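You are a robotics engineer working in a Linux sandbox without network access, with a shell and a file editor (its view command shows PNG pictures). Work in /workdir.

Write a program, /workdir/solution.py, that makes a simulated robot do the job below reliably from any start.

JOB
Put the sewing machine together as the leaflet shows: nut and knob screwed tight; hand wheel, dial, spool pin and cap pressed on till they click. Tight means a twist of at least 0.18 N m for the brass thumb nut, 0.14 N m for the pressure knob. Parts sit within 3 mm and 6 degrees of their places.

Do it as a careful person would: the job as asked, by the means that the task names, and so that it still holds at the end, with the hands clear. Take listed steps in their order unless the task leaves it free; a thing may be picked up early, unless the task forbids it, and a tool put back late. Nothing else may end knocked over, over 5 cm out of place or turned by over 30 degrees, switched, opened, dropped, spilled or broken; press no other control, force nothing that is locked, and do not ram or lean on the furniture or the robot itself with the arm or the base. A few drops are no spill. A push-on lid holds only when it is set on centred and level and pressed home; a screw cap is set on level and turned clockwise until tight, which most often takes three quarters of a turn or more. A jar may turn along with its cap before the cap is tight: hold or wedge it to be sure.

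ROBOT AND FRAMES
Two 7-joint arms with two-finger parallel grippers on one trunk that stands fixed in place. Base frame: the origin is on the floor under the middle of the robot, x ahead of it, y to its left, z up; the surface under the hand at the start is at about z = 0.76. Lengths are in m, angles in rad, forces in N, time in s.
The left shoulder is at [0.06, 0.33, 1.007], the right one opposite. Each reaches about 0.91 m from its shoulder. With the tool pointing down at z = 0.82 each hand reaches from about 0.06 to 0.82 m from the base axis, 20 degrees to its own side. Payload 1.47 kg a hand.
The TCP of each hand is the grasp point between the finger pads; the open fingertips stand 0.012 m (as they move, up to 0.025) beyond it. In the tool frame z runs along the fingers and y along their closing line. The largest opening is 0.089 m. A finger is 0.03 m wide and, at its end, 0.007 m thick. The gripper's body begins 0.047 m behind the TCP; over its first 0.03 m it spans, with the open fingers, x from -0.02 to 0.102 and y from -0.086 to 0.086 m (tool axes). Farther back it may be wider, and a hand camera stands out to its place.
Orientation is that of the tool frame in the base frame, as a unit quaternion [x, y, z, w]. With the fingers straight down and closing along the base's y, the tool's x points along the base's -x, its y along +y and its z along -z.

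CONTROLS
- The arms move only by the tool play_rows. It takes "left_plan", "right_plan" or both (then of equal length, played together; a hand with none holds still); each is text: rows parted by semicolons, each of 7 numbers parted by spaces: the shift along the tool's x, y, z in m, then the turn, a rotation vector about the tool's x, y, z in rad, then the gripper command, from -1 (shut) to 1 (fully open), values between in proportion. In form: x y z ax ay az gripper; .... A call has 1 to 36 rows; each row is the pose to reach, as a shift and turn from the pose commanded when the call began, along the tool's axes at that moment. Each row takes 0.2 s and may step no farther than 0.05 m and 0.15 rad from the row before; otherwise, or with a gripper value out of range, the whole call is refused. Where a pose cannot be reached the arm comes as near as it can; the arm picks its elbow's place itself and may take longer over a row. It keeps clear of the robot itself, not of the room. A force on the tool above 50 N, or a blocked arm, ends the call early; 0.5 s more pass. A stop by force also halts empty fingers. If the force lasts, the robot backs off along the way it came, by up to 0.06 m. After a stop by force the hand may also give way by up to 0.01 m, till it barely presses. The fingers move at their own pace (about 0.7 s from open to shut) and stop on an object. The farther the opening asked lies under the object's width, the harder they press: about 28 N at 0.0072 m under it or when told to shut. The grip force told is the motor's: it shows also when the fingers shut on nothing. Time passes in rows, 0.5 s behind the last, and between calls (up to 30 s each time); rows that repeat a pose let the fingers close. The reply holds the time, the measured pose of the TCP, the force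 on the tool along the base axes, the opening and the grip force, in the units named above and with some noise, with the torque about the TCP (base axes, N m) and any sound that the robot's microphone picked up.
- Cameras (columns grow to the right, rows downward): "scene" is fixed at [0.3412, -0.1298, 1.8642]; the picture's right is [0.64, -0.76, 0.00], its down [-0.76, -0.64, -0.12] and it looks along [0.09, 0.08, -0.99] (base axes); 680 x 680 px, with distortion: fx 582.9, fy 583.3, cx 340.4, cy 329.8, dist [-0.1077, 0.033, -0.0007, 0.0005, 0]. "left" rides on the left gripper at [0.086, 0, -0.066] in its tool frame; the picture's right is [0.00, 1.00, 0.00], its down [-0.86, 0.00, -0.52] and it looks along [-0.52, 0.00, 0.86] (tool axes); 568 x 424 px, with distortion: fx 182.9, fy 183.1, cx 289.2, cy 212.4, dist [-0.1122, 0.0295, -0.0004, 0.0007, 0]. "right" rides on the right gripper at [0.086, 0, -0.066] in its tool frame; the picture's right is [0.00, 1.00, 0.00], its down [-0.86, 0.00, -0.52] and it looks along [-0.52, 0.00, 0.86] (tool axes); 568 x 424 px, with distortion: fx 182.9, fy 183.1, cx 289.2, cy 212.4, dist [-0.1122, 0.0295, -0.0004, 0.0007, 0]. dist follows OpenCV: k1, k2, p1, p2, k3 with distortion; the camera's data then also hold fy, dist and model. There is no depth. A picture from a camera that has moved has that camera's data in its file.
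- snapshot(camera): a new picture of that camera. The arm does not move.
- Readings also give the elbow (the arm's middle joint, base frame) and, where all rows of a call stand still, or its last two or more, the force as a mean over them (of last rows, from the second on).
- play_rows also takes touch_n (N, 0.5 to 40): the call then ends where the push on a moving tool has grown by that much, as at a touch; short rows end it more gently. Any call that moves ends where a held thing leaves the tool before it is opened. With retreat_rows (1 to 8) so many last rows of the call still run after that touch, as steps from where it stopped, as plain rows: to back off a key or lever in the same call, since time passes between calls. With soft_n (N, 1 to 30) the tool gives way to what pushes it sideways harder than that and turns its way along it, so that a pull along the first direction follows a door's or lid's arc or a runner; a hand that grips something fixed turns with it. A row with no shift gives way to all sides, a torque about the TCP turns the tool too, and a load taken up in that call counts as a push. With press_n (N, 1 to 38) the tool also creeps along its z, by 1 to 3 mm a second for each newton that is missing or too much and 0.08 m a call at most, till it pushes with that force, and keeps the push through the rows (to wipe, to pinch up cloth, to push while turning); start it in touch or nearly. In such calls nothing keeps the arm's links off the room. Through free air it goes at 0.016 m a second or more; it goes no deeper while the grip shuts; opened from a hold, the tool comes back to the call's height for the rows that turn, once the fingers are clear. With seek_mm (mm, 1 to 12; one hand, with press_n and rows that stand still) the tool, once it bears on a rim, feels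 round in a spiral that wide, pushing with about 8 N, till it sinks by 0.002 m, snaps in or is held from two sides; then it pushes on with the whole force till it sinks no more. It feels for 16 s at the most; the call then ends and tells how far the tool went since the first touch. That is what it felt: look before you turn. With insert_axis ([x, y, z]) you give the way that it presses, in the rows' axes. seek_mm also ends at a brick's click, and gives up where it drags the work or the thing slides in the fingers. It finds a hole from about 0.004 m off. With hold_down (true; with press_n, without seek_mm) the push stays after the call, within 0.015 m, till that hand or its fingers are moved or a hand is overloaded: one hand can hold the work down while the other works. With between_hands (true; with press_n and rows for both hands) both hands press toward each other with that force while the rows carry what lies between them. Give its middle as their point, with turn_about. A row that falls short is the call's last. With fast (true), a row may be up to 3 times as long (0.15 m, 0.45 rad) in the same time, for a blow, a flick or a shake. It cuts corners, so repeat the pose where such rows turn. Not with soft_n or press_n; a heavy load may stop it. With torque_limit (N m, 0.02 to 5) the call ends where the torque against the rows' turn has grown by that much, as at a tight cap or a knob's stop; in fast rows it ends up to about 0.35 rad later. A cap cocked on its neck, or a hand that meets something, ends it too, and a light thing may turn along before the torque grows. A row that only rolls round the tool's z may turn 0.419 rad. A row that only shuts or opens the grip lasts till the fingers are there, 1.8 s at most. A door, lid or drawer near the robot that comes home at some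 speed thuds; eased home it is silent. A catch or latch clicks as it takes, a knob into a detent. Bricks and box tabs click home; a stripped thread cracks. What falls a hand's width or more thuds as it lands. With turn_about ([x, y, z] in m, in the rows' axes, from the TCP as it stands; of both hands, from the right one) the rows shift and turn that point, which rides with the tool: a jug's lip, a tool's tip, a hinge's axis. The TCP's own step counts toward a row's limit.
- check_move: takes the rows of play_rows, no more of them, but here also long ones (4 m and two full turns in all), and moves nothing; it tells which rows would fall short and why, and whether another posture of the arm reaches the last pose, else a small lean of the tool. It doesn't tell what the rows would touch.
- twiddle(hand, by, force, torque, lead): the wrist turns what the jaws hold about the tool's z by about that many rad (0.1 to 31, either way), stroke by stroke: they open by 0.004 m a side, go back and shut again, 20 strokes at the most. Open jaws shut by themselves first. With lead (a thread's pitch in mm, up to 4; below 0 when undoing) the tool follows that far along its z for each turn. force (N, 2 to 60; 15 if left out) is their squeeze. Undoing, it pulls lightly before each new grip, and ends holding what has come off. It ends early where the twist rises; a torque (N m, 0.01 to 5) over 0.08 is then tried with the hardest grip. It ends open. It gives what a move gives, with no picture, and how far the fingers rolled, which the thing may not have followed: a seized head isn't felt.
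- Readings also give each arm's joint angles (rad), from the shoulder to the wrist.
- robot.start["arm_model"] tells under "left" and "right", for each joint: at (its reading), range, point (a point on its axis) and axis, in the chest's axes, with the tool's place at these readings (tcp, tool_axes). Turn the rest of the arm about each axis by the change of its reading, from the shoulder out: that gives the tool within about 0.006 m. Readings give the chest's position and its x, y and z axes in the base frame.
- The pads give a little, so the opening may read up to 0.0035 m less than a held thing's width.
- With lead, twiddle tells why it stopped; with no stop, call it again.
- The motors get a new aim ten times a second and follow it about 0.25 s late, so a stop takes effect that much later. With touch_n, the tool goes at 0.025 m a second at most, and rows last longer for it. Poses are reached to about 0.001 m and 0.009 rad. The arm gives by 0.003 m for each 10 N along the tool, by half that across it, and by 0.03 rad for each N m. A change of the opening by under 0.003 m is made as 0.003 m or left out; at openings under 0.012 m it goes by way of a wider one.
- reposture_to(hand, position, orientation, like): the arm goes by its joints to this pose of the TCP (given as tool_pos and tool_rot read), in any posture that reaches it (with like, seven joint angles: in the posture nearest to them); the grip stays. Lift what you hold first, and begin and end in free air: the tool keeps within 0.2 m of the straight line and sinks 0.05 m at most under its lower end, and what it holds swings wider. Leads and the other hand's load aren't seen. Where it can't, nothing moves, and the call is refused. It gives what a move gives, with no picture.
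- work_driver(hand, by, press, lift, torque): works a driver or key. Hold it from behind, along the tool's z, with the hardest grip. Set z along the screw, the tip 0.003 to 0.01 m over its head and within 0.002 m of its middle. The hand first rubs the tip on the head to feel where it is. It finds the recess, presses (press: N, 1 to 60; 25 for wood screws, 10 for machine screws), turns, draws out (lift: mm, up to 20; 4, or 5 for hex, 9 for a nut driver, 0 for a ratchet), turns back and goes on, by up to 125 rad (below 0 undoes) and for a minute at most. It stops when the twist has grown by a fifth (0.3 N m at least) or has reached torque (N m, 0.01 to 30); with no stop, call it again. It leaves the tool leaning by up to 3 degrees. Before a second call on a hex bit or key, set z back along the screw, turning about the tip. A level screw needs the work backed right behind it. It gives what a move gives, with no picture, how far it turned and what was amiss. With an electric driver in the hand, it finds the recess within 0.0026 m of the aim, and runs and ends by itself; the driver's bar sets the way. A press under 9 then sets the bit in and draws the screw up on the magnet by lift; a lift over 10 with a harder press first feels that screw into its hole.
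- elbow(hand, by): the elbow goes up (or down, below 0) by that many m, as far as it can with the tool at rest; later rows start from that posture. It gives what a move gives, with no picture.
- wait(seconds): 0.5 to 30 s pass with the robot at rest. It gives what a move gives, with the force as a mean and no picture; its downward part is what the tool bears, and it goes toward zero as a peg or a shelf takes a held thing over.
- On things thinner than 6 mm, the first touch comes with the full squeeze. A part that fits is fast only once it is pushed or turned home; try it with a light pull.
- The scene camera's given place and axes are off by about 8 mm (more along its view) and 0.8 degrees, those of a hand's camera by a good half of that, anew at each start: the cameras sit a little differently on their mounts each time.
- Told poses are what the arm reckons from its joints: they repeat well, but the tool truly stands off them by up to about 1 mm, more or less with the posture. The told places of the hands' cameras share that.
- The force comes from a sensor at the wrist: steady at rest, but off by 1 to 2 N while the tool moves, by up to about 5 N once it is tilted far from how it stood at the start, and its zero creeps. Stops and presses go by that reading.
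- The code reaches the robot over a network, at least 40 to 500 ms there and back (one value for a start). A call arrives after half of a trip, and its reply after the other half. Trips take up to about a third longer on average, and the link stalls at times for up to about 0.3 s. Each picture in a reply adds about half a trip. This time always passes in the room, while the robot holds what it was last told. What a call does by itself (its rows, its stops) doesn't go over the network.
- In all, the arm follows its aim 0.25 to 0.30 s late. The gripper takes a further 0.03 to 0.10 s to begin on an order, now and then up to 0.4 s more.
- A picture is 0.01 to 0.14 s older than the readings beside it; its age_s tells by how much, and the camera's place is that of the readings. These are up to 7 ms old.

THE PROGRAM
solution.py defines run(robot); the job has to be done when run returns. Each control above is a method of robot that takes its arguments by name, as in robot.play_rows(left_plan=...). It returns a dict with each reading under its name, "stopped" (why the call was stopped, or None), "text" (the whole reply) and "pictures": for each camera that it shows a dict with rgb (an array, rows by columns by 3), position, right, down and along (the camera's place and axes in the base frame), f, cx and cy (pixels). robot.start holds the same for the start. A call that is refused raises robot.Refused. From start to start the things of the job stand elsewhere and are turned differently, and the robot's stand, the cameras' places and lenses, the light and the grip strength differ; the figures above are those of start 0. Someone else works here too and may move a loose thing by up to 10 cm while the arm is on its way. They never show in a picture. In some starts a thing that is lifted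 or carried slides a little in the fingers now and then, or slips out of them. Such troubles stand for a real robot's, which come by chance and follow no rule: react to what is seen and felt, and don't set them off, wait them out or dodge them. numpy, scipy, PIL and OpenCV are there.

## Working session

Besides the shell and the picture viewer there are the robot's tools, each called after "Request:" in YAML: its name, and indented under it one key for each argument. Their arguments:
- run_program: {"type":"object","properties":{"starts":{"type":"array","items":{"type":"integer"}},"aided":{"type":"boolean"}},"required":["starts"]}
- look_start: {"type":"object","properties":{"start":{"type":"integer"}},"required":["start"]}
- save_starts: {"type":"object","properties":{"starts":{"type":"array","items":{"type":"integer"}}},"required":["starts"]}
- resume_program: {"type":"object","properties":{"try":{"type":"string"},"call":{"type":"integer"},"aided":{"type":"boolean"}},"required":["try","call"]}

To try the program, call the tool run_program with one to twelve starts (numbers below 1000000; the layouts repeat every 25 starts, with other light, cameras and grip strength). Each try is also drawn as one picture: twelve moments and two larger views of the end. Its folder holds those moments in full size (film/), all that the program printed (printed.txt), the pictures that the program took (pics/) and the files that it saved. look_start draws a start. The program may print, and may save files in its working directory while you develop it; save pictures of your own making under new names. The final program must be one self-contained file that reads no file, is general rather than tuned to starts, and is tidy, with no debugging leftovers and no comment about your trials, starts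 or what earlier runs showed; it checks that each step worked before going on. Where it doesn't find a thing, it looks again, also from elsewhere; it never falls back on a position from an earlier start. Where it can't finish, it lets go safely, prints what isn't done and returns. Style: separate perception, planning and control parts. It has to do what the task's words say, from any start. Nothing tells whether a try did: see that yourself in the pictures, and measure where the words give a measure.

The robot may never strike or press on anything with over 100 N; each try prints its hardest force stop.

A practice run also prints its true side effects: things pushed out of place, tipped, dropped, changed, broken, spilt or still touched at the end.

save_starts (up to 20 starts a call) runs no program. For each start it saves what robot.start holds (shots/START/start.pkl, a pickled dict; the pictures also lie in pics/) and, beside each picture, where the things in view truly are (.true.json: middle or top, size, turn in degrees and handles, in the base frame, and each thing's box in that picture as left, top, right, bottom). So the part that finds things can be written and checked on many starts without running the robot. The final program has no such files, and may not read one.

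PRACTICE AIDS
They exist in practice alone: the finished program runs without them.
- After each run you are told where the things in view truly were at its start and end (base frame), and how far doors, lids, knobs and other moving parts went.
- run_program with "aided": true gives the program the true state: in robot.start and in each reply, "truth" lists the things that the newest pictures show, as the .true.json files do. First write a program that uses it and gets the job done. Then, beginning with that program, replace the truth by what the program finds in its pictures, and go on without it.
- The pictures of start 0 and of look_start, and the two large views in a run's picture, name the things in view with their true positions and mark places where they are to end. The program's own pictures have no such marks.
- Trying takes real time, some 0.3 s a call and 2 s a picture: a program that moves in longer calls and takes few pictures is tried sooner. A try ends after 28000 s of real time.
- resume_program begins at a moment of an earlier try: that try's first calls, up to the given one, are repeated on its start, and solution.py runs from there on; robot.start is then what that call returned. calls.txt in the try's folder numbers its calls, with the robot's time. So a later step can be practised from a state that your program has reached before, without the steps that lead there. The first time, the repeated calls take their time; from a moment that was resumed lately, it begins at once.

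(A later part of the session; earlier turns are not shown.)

Request:
run_program:
  starts: [43,44,45,47,48,25]
  aided: true

```text
start 43: the program ran to its end; ended at 259 s after 116 calls; force stops 0; side effects: none; picture: runs/010_start43/film.png
truly, at the start (base frame, m): feed dog middle [0.584, 0.398, 0.774], turned 115.0 degrees; bobbin case middle [0.655, 0.393, 0.773], turned 51.0 degrees; pink bobbin middle [0.319, 0.125, 0.77], turned -91.0 degrees; pink bobbin middle [0.469, 0.268, 0.775], turned 175.0 degrees; needle plate middle [0.605, 0.245, 0.785], turned -90.0 degrees; machine arm middle [0.639, 0.049, 0.834], turned -90.0 degrees; top cover middle [0.325, 0.022, 0.78], turned -93.0 degrees; needle bar middle [0.615, 0.33, 0.836], turned -90.0 degrees; felt pad middle [0.38, -0.15, 0.779], turned -90.0 degrees; pink cotton reel middle [0.45, -0.267, 0.789], turned 52.0 degrees; brass thumb nut middle [0.336, -0.114, 0.776], turned 82.0 degrees; pressure knob middle [0.441, 0.216, 0.777], turned -107.0 degrees; hand wheel middle [0.616, -0.168, 0.805], turned -180.0 degrees; tension dial middle [0.375, 0.25, 0.783], turned -90.0 degrees; spool pin middle [0.615, -0.235, 0.805], turned -90.0 degrees; spool cap middle [0.392, -0.067, 0.775], turned 4.0 degrees
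truly, at the end (base frame, m): feed dog middle [0.584, 0.398, 0.774], turned 115.0 degrees; bobbin case middle [0.655, 0.393, 0.773], turned 51.0 degrees; pink bobbin middle [0.319, 0.125, 0.77], turned -91.0 degrees; pink bobbin middle [0.469, 0.268, 0.775], turned 175.0 degrees; needle plate middle [0.605, 0.245, 0.785], turned -90.0 degrees; machine arm middle [0.639, 0.049, 0.834], turned -90.0 degrees; top cover middle [0.325, 0.022, 0.78], turned -93.0 degrees; needle bar middle [0.615, 0.33, 0.836], turned -90.0 degrees; felt pad middle [0.38, -0.15, 0.779], turned -90.0 degrees; pink cotton reel middle [0.45, -0.267, 0.789], turned 52.0 degrees; brass thumb nut middle [0.336, -0.114, 0.776], turned 82.0 degrees; pressure knob middle [0.441, 0.216, 0.777], turned -107.0 degrees; hand wheel middle [0.616, -0.168, 0.805], turned -180.0 degrees; tension dial middle [0.375, 0.25, 0.783], turned -90.0 degrees; spool pin middle [0.615, -0.235, 0.805], turned -90.0 degrees; spool cap middle [0.392, -0.067, 0.775], turned 4.0 degrees
.........................................................................................................................................................................................................................................................................................................................................................................................................................................................................................................................................................................................................................................................................................................................
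....................................................................................................................................................................................................................................................................................................................................................................................................................................................................................................................................................................................................................................................................................................................................................................................................................................................................................................................................
....................................................................................................................................................................................................................................................................................................................................................................................................................................................................................................................................................................................................................................................................................................................................................................................................................................................................................................................................

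start 44: the program ran to its end; ended at 282 s after 121 calls; force stops 0; side effects: none; picture: runs/010_start44/film.png
truly, at the start (base frame, m): feed dog middle [0.65, 0.247, 0.774], turned 127.0 degrees; bobbin case middle [0.504, 0.167, 0.773], turned 178.0 degrees; pink bobbin middle [0.447, 0.172, 0.775], turned 77.0 degrees; pink bobbin middle [0.37, 0.14, 0.766], turned 53.0 degrees; needle plate middle [0.655, 0.095, 0.785], turned -90.0 degrees; machine arm middle [0.688, -0.101, 0.834], turned -90.0 degrees; top cover middle [0.43, -0.098, 0.79], turned -90.0 degrees; needle bar middle [0.665, 0.18, 0.836], turned -90.0 degrees; felt pad middle [0.43, -0.3, 0.779], turned -90.0 degrees; pink cotton reel middle [0.554, -0.389, 0.789], turned 89.0 degrees; brass thumb nut middle [0.363, -0.122, 0.767], turned 25.0 degrees; pressure knob middle [0.726, 0.252, 0.772], turned -19.0 degrees; hand wheel middle [0.666, -0.318, 0.805], turned -180.0 degrees; tension dial middle [0.425, 0.1, 0.783], turned -90.0 degrees; spool pin middle [0.665, -0.385, 0.805], turned -90.0 degrees; spool cap middle [0.379, -0.181, 0.772], turned -174.0 degrees
truly, at the end (base frame, m): feed dog middle [0.65, 0.247, 0.774], turned 127.0 degrees; bobbin case middle [0.504, 0.167, 0.773], turned 178.0 degrees; pink bobbin middle [0.497, 0.107, 0.775], turned 74.0 degrees; pink bobbin middle [0.37, 0.14, 0.766], turned 53.0 degrees; needle plate middle [0.655, 0.095, 0.785], turned -90.0 degrees; machine arm middle [0.688, -0.101, 0.834], turned -90.0 degrees; top cover middle [0.43, -0.098, 0.79], turned -90.0 degrees; needle bar middle [0.665, 0.18, 0.836], turned -90.0 degrees; felt pad middle [0.43, -0.3, 0.779], turned -90.0 degrees; pink cotton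 reel middle [0.554, -0.389, 0.789], turned 89.0 degrees; brass thumb nut middle [0.363, -0.122, 0.767], turned 25.0 degrees; pressure knob middle [0.726, 0.252, 0.772], turned -19.0 degrees; hand wheel middle [0.666, -0.318, 0.805], turned -180.0 degrees; tension dial middle [0.425, 0.1, 0.783], turned -90.0 degrees; spool pin middle [0.665, -0.385, 0.805], turned -90.0 degrees; spool cap middle [0.379, -0.181, 0.772], turned -174.0 degrees
.........................................................................................................................................................................................................................................................................................................................................................................................................................................................................................................................................................................................................................................................................................................................
....................................................................................................................................................................................................................................................................................................................................................................................................................................................................................................................................................................................................................................................................................................................................................................................................................................................................................................................................
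....................................................................................................................................................................................................................................................................................................................................................................................................................................................................................................................................................................................................................................................................................................................................................................................................................................................................................................................................

start 45: the program ran to its end; ended at 264 s after 116 calls; force stops 0; side effects: none; picture: runs/010_start45/film.png
truly, at the start (base frame, m): feed dog middle [0.663, 0.331, 0.777], turned -70.0 degrees; bobbin case middle [0.443, 0.25, 0.773], turned -90.0 degrees; pink bobbin middle [0.308, 0.269, 0.766], turned -161.0 degrees; pink bobbin middle [0.536, 0.263, 0.775], turned 87.0 degrees; needle plate middle [0.605, 0.245, 0.785], turned -90.0 degrees; machine arm middle [0.639, 0.049, 0.834], turned -90.0 degrees; top cover middle [0.38, 0.052, 0.79], turned -90.0 degrees; needle bar middle [0.615, 0.33, 0.836], turned -90.0 degrees; felt pad middle [0.38, -0.15, 0.779], turned -90.0 degrees; pink cotton reel middle [0.706, -0.287, 0.772], turned -90.0 degrees; brass thumb nut middle [0.324, -0.138, 0.769], turned 31.0 degrees; pressure knob middle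 [0.353, 0.206, 0.777], turned 92.0 degrees; hand wheel middle [0.616, -0.168, 0.805], turned -180.0 degrees; tension dial middle [0.375, 0.25, 0.783], turned -90.0 degrees; spool pin middle [0.615, -0.235, 0.805], turned -90.0 degrees; spool cap middle [0.482, -0.146, 0.775], turned -42.0 degrees
truly, at the end (base frame, m): feed dog middle [0.663, 0.331, 0.777], turned -70.0 degrees; bobbin case middle [0.443, 0.25, 0.773], turned -90.0 degrees; pink bobbin middle [0.308, 0.269, 0.766], turned -161.0 degrees; pink bobbin middle [0.536, 0.263, 0.775], turned 87.0 degrees; needle plate middle [0.605, 0.245, 0.785], turned -90.0 degrees; machine arm middle [0.639, 0.049, 0.834], turned -90.0 degrees; top cover middle [0.38, 0.052, 0.79], turned -90.0 degrees; needle bar middle [0.615, 0.33, 0.836], turned -90.0 degrees; felt pad middle [0.38, -0.15, 0.779], turned -90.0 degrees; pink cotton reel middle [0.706, -0.287, 0.772], turned -90.0 degrees; brass thumb nut middle [0.324, -0.138, 0.769], turned 31.0 degrees; pressure knob middle [0.353, 0.206, 0.777], turned 92.0 degrees; hand wheel middle [0.616, -0.168, 0.805], turned -180.0 degrees; tension dial middle [0.375, 0.25, 0.783], turned -90.0 degrees; spool pin middle [0.615, -0.235, 0.805], turned -90.0 degrees; spool cap middle [0.482, -0.146, 0.775], turned -42.0 degrees
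.........................................................................................................................................................................................................................................................................................................................................................................................................................................................................................................................................................................................................................................................................................................................
....................................................................................................................................................................................................................................................................................................................................................................................................................................................................................................................................................................................................................................................................................................................................................................................................................................................................................................................................
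....................................................................................................................................................................................................................................................................................................................................................................................................................................................................................................................................................................................................................................................................................................................................................................................................................................................................................................................................

start 47: the program ran to its end; ended at 359 s after 138 calls; force stops 0; side effects: none; picture: runs/010_start47/film.png
truly, at the start (base frame, m): feed dog middle [0.418, 0.187, 0.777], turned 102.0 degrees; bobbin case middle [0.515, 0.203, 0.773], turned -179.0 degrees; pink bobbin middle [0.312, 0.217, 0.766], turned -86.0 degrees; pink bobbin middle [0.653, 0.301, 0.766], turned 2.0 degrees; needle plate middle [0.605, 0.145, 0.785], turned -90.0 degrees; machine arm middle [0.638, -0.051, 0.834], turned -90.0 degrees; top cover middle [0.327, -0.198, 0.781], turned 96.0 degrees; needle bar middle [0.615, 0.23, 0.836], turned -90.0 degrees; felt pad middle [0.38, -0.25, 0.779], turned -90.0 degrees; pink cotton reel middle [0.386, -0.428, 0.772], turned 0.0 degrees; brass thumb nut middle [0.534, -0.255, 0.776], turned 165.0 degrees; pressure knob middle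 [0.338, 0.275, 0.777], turned -86.0 degrees; hand wheel middle [0.616, -0.268, 0.805], turned 180.0 degrees; tension dial middle [0.375, 0.15, 0.783], turned -90.0 degrees; spool pin middle [0.615, -0.335, 0.805], turned -90.0 degrees; spool cap middle [0.41, -0.144, 0.775], turned 81.0 degrees
truly, at the end (base frame, m): feed dog middle [0.418, 0.187, 0.777], turned 102.0 degrees; bobbin case middle [0.515, 0.203, 0.773], turned -179.0 degrees; pink bobbin middle [0.312, 0.217, 0.766], turned -86.0 degrees; pink bobbin middle [0.653, 0.301, 0.766], turned 2.0 degrees; needle plate middle [0.605, 0.145, 0.785], turned -90.0 degrees; machine arm middle [0.638, -0.051, 0.834], turned -90.0 degrees; top cover middle [0.327, -0.198, 0.781], turned 96.0 degrees; felt pad middle [0.38, -0.25, 0.779], turned -90.0 degrees; pink cotton reel middle [0.386, -0.428, 0.772], turned 0.0 degrees; brass thumb nut middle [0.534, -0.255, 0.776], turned 165.0 degrees; pressure knob middle [0.338, 0.275, 0.777], turned -86.0 degrees; hand wheel middle [0.616, -0.268, 0.805], turned -180.0 degrees; tension dial middle [0.375, 0.15, 0.783], turned -90.0 degrees; spool pin middle [0.615, -0.335, 0.805], turned -90.0 degrees; spool cap middle [0.41, -0.144, 0.775], turned 81.0 degrees; handwritten list middle [0.744, 0.427, 0.76], its own corners [[0.617, 0.441, 0.76], [0.688, 0.312, 0.76], [0.872, 0.412, 0.76], [0.801, 0.542, 0.76]], 100% lying open
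.........................................................................................................................................................................................................................................................................................................................................................................................................................................................................................................................................................................................................................................................................................................................
....................................................................................................................................................................................................................................................................................................................................................................................................................................................................................................................................................................................................................................................................................................................................................................................................................................................................................................................................
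....................................................................................................................................................................................................................................................................................................................................................................................................................................................................................................................................................................................................................................................................................................................................................................................................................................................................................................................................

start 48: the program crashed; ended at 50 s after 18 calls; force stops 0; side effects: none; picture: runs/010_start48/film.png
truly, at the start (base frame, m): feed dog middle [0.589, 0.219, 0.777], turned 118.0 degrees; bobbin case middle [0.391, 0.154, 0.773], turned 86.0 degrees; pink bobbin middle [0.622, 0.442, 0.766], turned -173.0 degrees; pink bobbin middle [0.373, 0.202, 0.766], turned 32.0 degrees; needle plate middle [0.765, 0.267, 0.768], turned 6.0 degrees; machine arm middle [0.688, -0.001, 0.834], turned -90.0 degrees; top cover middle [0.43, 0.002, 0.79], turned -90.0 degrees; needle bar middle [0.665, 0.28, 0.836], turned -90.0 degrees; felt pad middle [0.43, -0.2, 0.779], turned -90.0 degrees; pink cotton reel middle [0.39, -0.289, 0.789], turned -45.0 degrees; brass thumb nut middle [0.502, -0.167, 0.776], turned 59.0 degrees; pressure knob middle [0.539, 0.166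, 0.777], turned -123.0 degrees; hand wheel middle [0.666, -0.218, 0.805], turned -180.0 degrees; tension dial middle [0.425, 0.2, 0.783], turned -90.0 degrees; spool pin middle [0.665, -0.285, 0.805], turned -90.0 degrees; spool cap middle [0.36, -0.062, 0.766], turned -90.0 degrees
truly, at the end (base frame, m): feed dog middle [0.589, 0.219, 0.777], turned 118.0 degrees; bobbin case middle [0.391, 0.154, 0.773], turned 86.0 degrees; pink bobbin middle [0.622, 0.442, 0.766], turned -173.0 degrees; needle plate middle [0.765, 0.267, 0.768], turned 6.0 degrees; machine arm middle [0.688, -0.001, 0.834], turned -90.0 degrees; top cover middle [0.43, 0.002, 0.79], turned -90.0 degrees; needle bar middle [0.665, 0.28, 0.836], turned -90.0 degrees; felt pad middle [0.43, -0.2, 0.779], turned -90.0 degrees; pink cotton reel middle [0.39, -0.289, 0.789], turned -45.0 degrees; brass thumb nut middle [0.502, -0.167, 0.776], turned 59.0 degrees; pressure knob middle [0.539, 0.166, 0.777], turned -123.0 degrees; hand wheel middle [0.666, -0.218, 0.805], turned -180.0 degrees; tension dial middle [0.425, 0.2, 0.783], turned -90.0 degrees; spool pin middle [0.665, -0.285, 0.805], turned -90.0 degrees; spool cap middle [0.36, -0.062, 0.766], turned -90.0 degrees; machine bed middle [0.555, 0.0, 0.859], turned -90.0 degrees
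.................................................................................................................................................................................................................................................................................................................................................................................................................................................................................................................................................................................................................................................................................................................................................................................................................................................................................
....................................................................................................................................................................................................................................................................................................................................................................................................................................................................................................................................................................................................................................................................................................................................................................................................................................................................................................................................
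Traceback (most recent call last):
  File "solution.py", line 1544, in run
    a.find_bed()
    ~~~~~~~~~~^^
  File "solution.py", line 1472, in find_bed
    self.calibrate(hand, hand is self.hands[0])
    ~~~~~~~~~~~~~~^^^^^^^^^^^^^^^^^^^^^^^^^^^^^
  File "solution.py", line 1497, in calibrate
    bed = shifted(bed, Z * self.touch_bed(hand, bed))
                           ~~~~~~~~~~~~~~^^^^^^^^^^^
  File "solution.py", line 1520, in touch_bed
    raise Trouble("the bed was not felt")
<run_path>.Trouble: the bed was not felt

start 25: the program crashed; ended at 54 s after 18 calls; force stops 0; side effects: none; picture: runs/010_start25/film.png
truly, at the start (base frame, m): feed dog middle [0.276, 0.234, 0.773], turned -146.0 degrees; bobbin case middle [0.615, 0.299, 0.77], turned -33.0 degrees; pink bobbin middle [0.262, 0.17, 0.766], turned 49.0 degrees; pink bobbin middle [0.303, 0.09, 0.775], turned 74.0 degrees; needle plate middle [0.555, 0.145, 0.785], turned -90.0 degrees; machine arm middle [0.588, -0.051, 0.834], turned -90.0 degrees; top cover middle [0.28, -0.051, 0.781], turned 85.0 degrees; needle bar middle [0.565, 0.23, 0.836], turned -90.0 degrees; felt pad middle [0.33, -0.25, 0.779], turned -90.0 degrees; pink cotton reel middle [0.489, -0.362, 0.789], turned -170.0 degrees; brass thumb nut middle [0.485, -0.22, 0.776], turned -109.0 degrees; pressure knob middle [0.538, 0.268, 0.777], turned -36.0 degrees; hand wheel middle [0.566, -0.268, 0.805], turned -180.0 degrees; tension dial middle [0.325, 0.15, 0.783], turned -90.0 degrees; spool pin middle [0.565, -0.335, 0.805], turned -90.0 degrees; spool cap middle [0.393, -0.25, 0.775], turned -90.0 degrees
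truly, at the end (base frame, m): feed dog middle [0.276, 0.234, 0.773], turned -146.0 degrees; bobbin case middle [0.615, 0.299, 0.77], turned -33.0 degrees; pink bobbin middle [0.262, 0.17, 0.766], turned 49.0 degrees; pink bobbin middle [0.303, 0.09, 0.775], turned 74.0 degrees; needle plate middle [0.555, 0.145, 0.785], turned -90.0 degrees; machine arm middle [0.588, -0.051, 0.834], turned -90.0 degrees; top cover middle [0.28, -0.051, 0.781], turned 85.0 degrees; needle bar middle [0.565, 0.23, 0.836], turned -90.0 degrees; felt pad middle [0.33, -0.25, 0.779], turned -90.0 degrees; pink cotton reel middle [0.489, -0.362, 0.789], turned -170.0 degrees; brass thumb nut middle [0.485, -0.22, 0.776], turned -109.0 degrees; pressure knob middle [0.538, 0.268, 0.777], turned -36.0 degrees; hand wheel middle [0.566, -0.268, 0.805], turned -180.0 degrees; tension dial middle [0.325, 0.15, 0.783], turned -90.0 degrees; spool pin middle [0.565, -0.335, 0.805], turned -90.0 degrees; spool cap middle [0.393, -0.25, 0.775], turned -90.0 degrees
.................................................................................................................................................................................................................................................................................................................................................................................................................................................................................................................................................................................................................................................................................................................................................................................................................................................................................
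....................................................................................................................................................................................................................................................................................................................................................................................................................................................................................................................................................................................................................................................................................................................................................................................................................................................................................................................................
Traceback (most recent call last):
  File "solution.py", line 1544, in run
    a.find_bed()
    ~~~~~~~~~~^^
  File "solution.py", line 1472, in find_bed
    self.calibrate(hand, hand is self.hands[0])
    ~~~~~~~~~~~~~~^^^^^^^^^^^^^^^^^^^^^^^^^^^^^
  File "solution.py", line 1497, in calibrate
    bed = shifted(bed, Z * self.touch_bed(hand, bed))
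                           ~~~~~~~~~~~~~~^^^^^^^^^^^
  File "solution.py", line 1520, in touch_bed
    raise Trouble("the bed was not felt")
<run_path>.Trouble: the bed was not felt
```

```bash
cd /workdir; grep -v '\.\.\.\|pic\|elbow\|cal0' runs/010*/printed.txt | cut -c1-190
```

```text
runs/010_start25/printed.txt:Traceback (most recent call last):
runs/010_start25/printed.txt:  File "<frozen runpy>", line 203, in _run_module_as_main
runs/010_start25/printed.txt:  File "<frozen runpy>", line 88, in _run_code
runs/010_start25/printed.txt:    got = runpy.run_path("solution.py")["run"](Robot())
runs/010_start25/printed.txt:  File "solution.py", line 1544, in run
runs/010_start25/printed.txt:    a.find_bed()
runs/010_start25/printed.txt:    ~~~~~~~~~~^^
runs/010_start25/printed.txt:  File "solution.py", line 1472, in find_bed
runs/010_start25/printed.txt:    self.calibrate(hand, hand is self.hands[0])
runs/010_start25/printed.txt:    ~~~~~~~~~~~~~~^^^^^^^^^^^^^^^^^^^^^^^^^^^^^
runs/010_start25/printed.txt:  File "solution.py", line 1497, in calibrate
runs/010_start25/printed.txt:    bed = shifted(bed, Z * self.touch_bed(hand, bed))
runs/010_start25/printed.txt:                           ~~~~~~~~~~~~~~^^^^^^^^^^^
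runs/010_start25/printed.txt:  File "solution.py", line 1520, in touch_bed
runs/010_start25/printed.txt:    raise Trouble("the bed was not felt")
runs/010_start25/printed.txt:<run_path>.Trouble: the bed was not felt
runs/010_start43/printed.txt:cal1 left [506.04  50.21 768.6    0.08  -0.05  -0.15] [ 1.24 -0.7   3.82 -0.04 -0.33 -0.24] 0.8 0.97 [148.77 152.18 144.91]
runs/010_start43/printed.txt:cal1 right [505.68  51.07 769.29   0.1   -0.13   0.24] [-1.35 -2.63  5.79 -0.14  0.05  0.32] 0.71 0.99 [145.49 150.66 146.3 ]
runs/010_start44/printed.txt:cal1 left [553.36 -99.27 768.66   0.04   0.26  -0.09] [-2.28  0.19 -3.85  0.47  0.28 -0.67] 0.81 0.97 [108.79 110.36 101.23]
runs/010_start44/printed.txt:cal1 right [553.86 -99.88 768.92  -0.08   0.21  -0.09] [-1.79  0.52  2.39 -0.34 -0.12  0.27] 0.77 1.0 [105.4  108.17  99.89]
runs/010_start45/printed.txt:cal1 left [505.12  51.01 768.97  -0.15  -0.09  -0.03] [-0.34 -2.13  2.11  0.2  -0.07  0.47] 0.81 0.98 [137.33 141.63 132.9 ]
runs/010_start45/printed.txt:cal1 right [505.5   49.36 768.88  -0.06  -0.1   -0.03] [ 4.47  0.78  4.45 -0.23  0.24 -0.1 ] 0.83 0.99 [188.42 169.25 149.  ]
runs/010_start47/printed.txt:cal1 left [504.95 -49.69 769.09  -0.06  -0.08  -0.  ] [-0.28 -0.47  1.44 -0.08 -0.47  0.14] 0.83 0.98 [117.65 113.4   99.65]
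runs/010_start47/printed.txt:cal1 right [505.28 -50.21 769.4   -0.06  -0.08   0.04] [-4.68 -3.38  5.12 -0.36 -0.14  0.19] 0.85 0.99 [146.43 140.39 121.8 ]
runs/010_start47/printed.txt:look the left hand has no clear way
runs/010_start47/printed.txt:look the left hand has no clear way
runs/010_start47/printed.txt:look the left hand has no clear way
runs/010_start48/printed.txt:Traceback (most recent call last):
runs/010_start48/printed.txt:  File "<frozen runpy>", line 203, in _run_module_as_main
runs/010_start48/printed.txt:  File "<frozen runpy>", line 88, in _run_code
runs/010_start48/printed.txt:    got = runpy.run_path("solution.py")["run"](Robot())
runs/010_start48/printed.txt:  File "solution.py", line 1544, in run
runs/010_start48/printed.txt:    a.find_bed()
runs/010_start48/printed.txt:    ~~~~~~~~~~^^
runs/010_start48/printed.txt:  File "solution.py", line 1472, in find_bed
runs/010_start48/printed.txt:    self.calibrate(hand, hand is self.hands[0])
runs/010_start48/printed.txt:    ~~~~~~~~~~~~~~^^^^^^^^^^^^^^^^^^^^^^^^^^^^^
runs/010_start48/printed.txt:  File "solution.py", line 1497, in calibrate
runs/010_start48/printed.txt:    bed = shifted(bed, Z * self.touch_bed(hand, bed))
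runs/010_start48/printed.txt:                           ~~~~~~~~~~~~~~^^^^^^^^^^^
runs/010_start48/printed.txt:  File "solution.py", line 1520, in touch_bed
runs/010_start48/printed.txt:    raise Trouble("the bed was not felt")
runs/010_start48/printed.txt:<run_path>.Trouble: the bed was not felt
```

```bash
cd /workdir; ls; ls dev; wc -l dev/*.py
```

```text
__pycache__
dev
pics
runs
shots
solution.py
start0
build.sh
cal006_left.npy
cal006_right.npy
e1.py
e2.py
e3.py
fake.py
lib.py
m1.py
m2.py
m3.py
meas.py
ortho.py
p0_head.py
p1_kit.py
p2_fit.py
p3_plan.py
p4_ctrl.py
p5_job.py
q_collect.py
vw.py
xlib.py
    18 dev/e1.py
    60 dev/e2.py
    30 dev/e3.py
    23 dev/fake.py
    15 dev/lib.py
    22 dev/m1.py
    22 dev/m2.py
    36 dev/m3.py
    73 dev/meas.py
    24 dev/ortho.py
   345 dev/p0_head.py
   300 dev/p1_kit.py
   300 dev/p2_fit.py
   340 dev/p3_plan.py
   126 dev/p4_ctrl.py
   113 dev/p5_job.py
    39 dev/q_collect.py
    29 dev/vw.py
   104 dev/xlib.py
  2019 total
```

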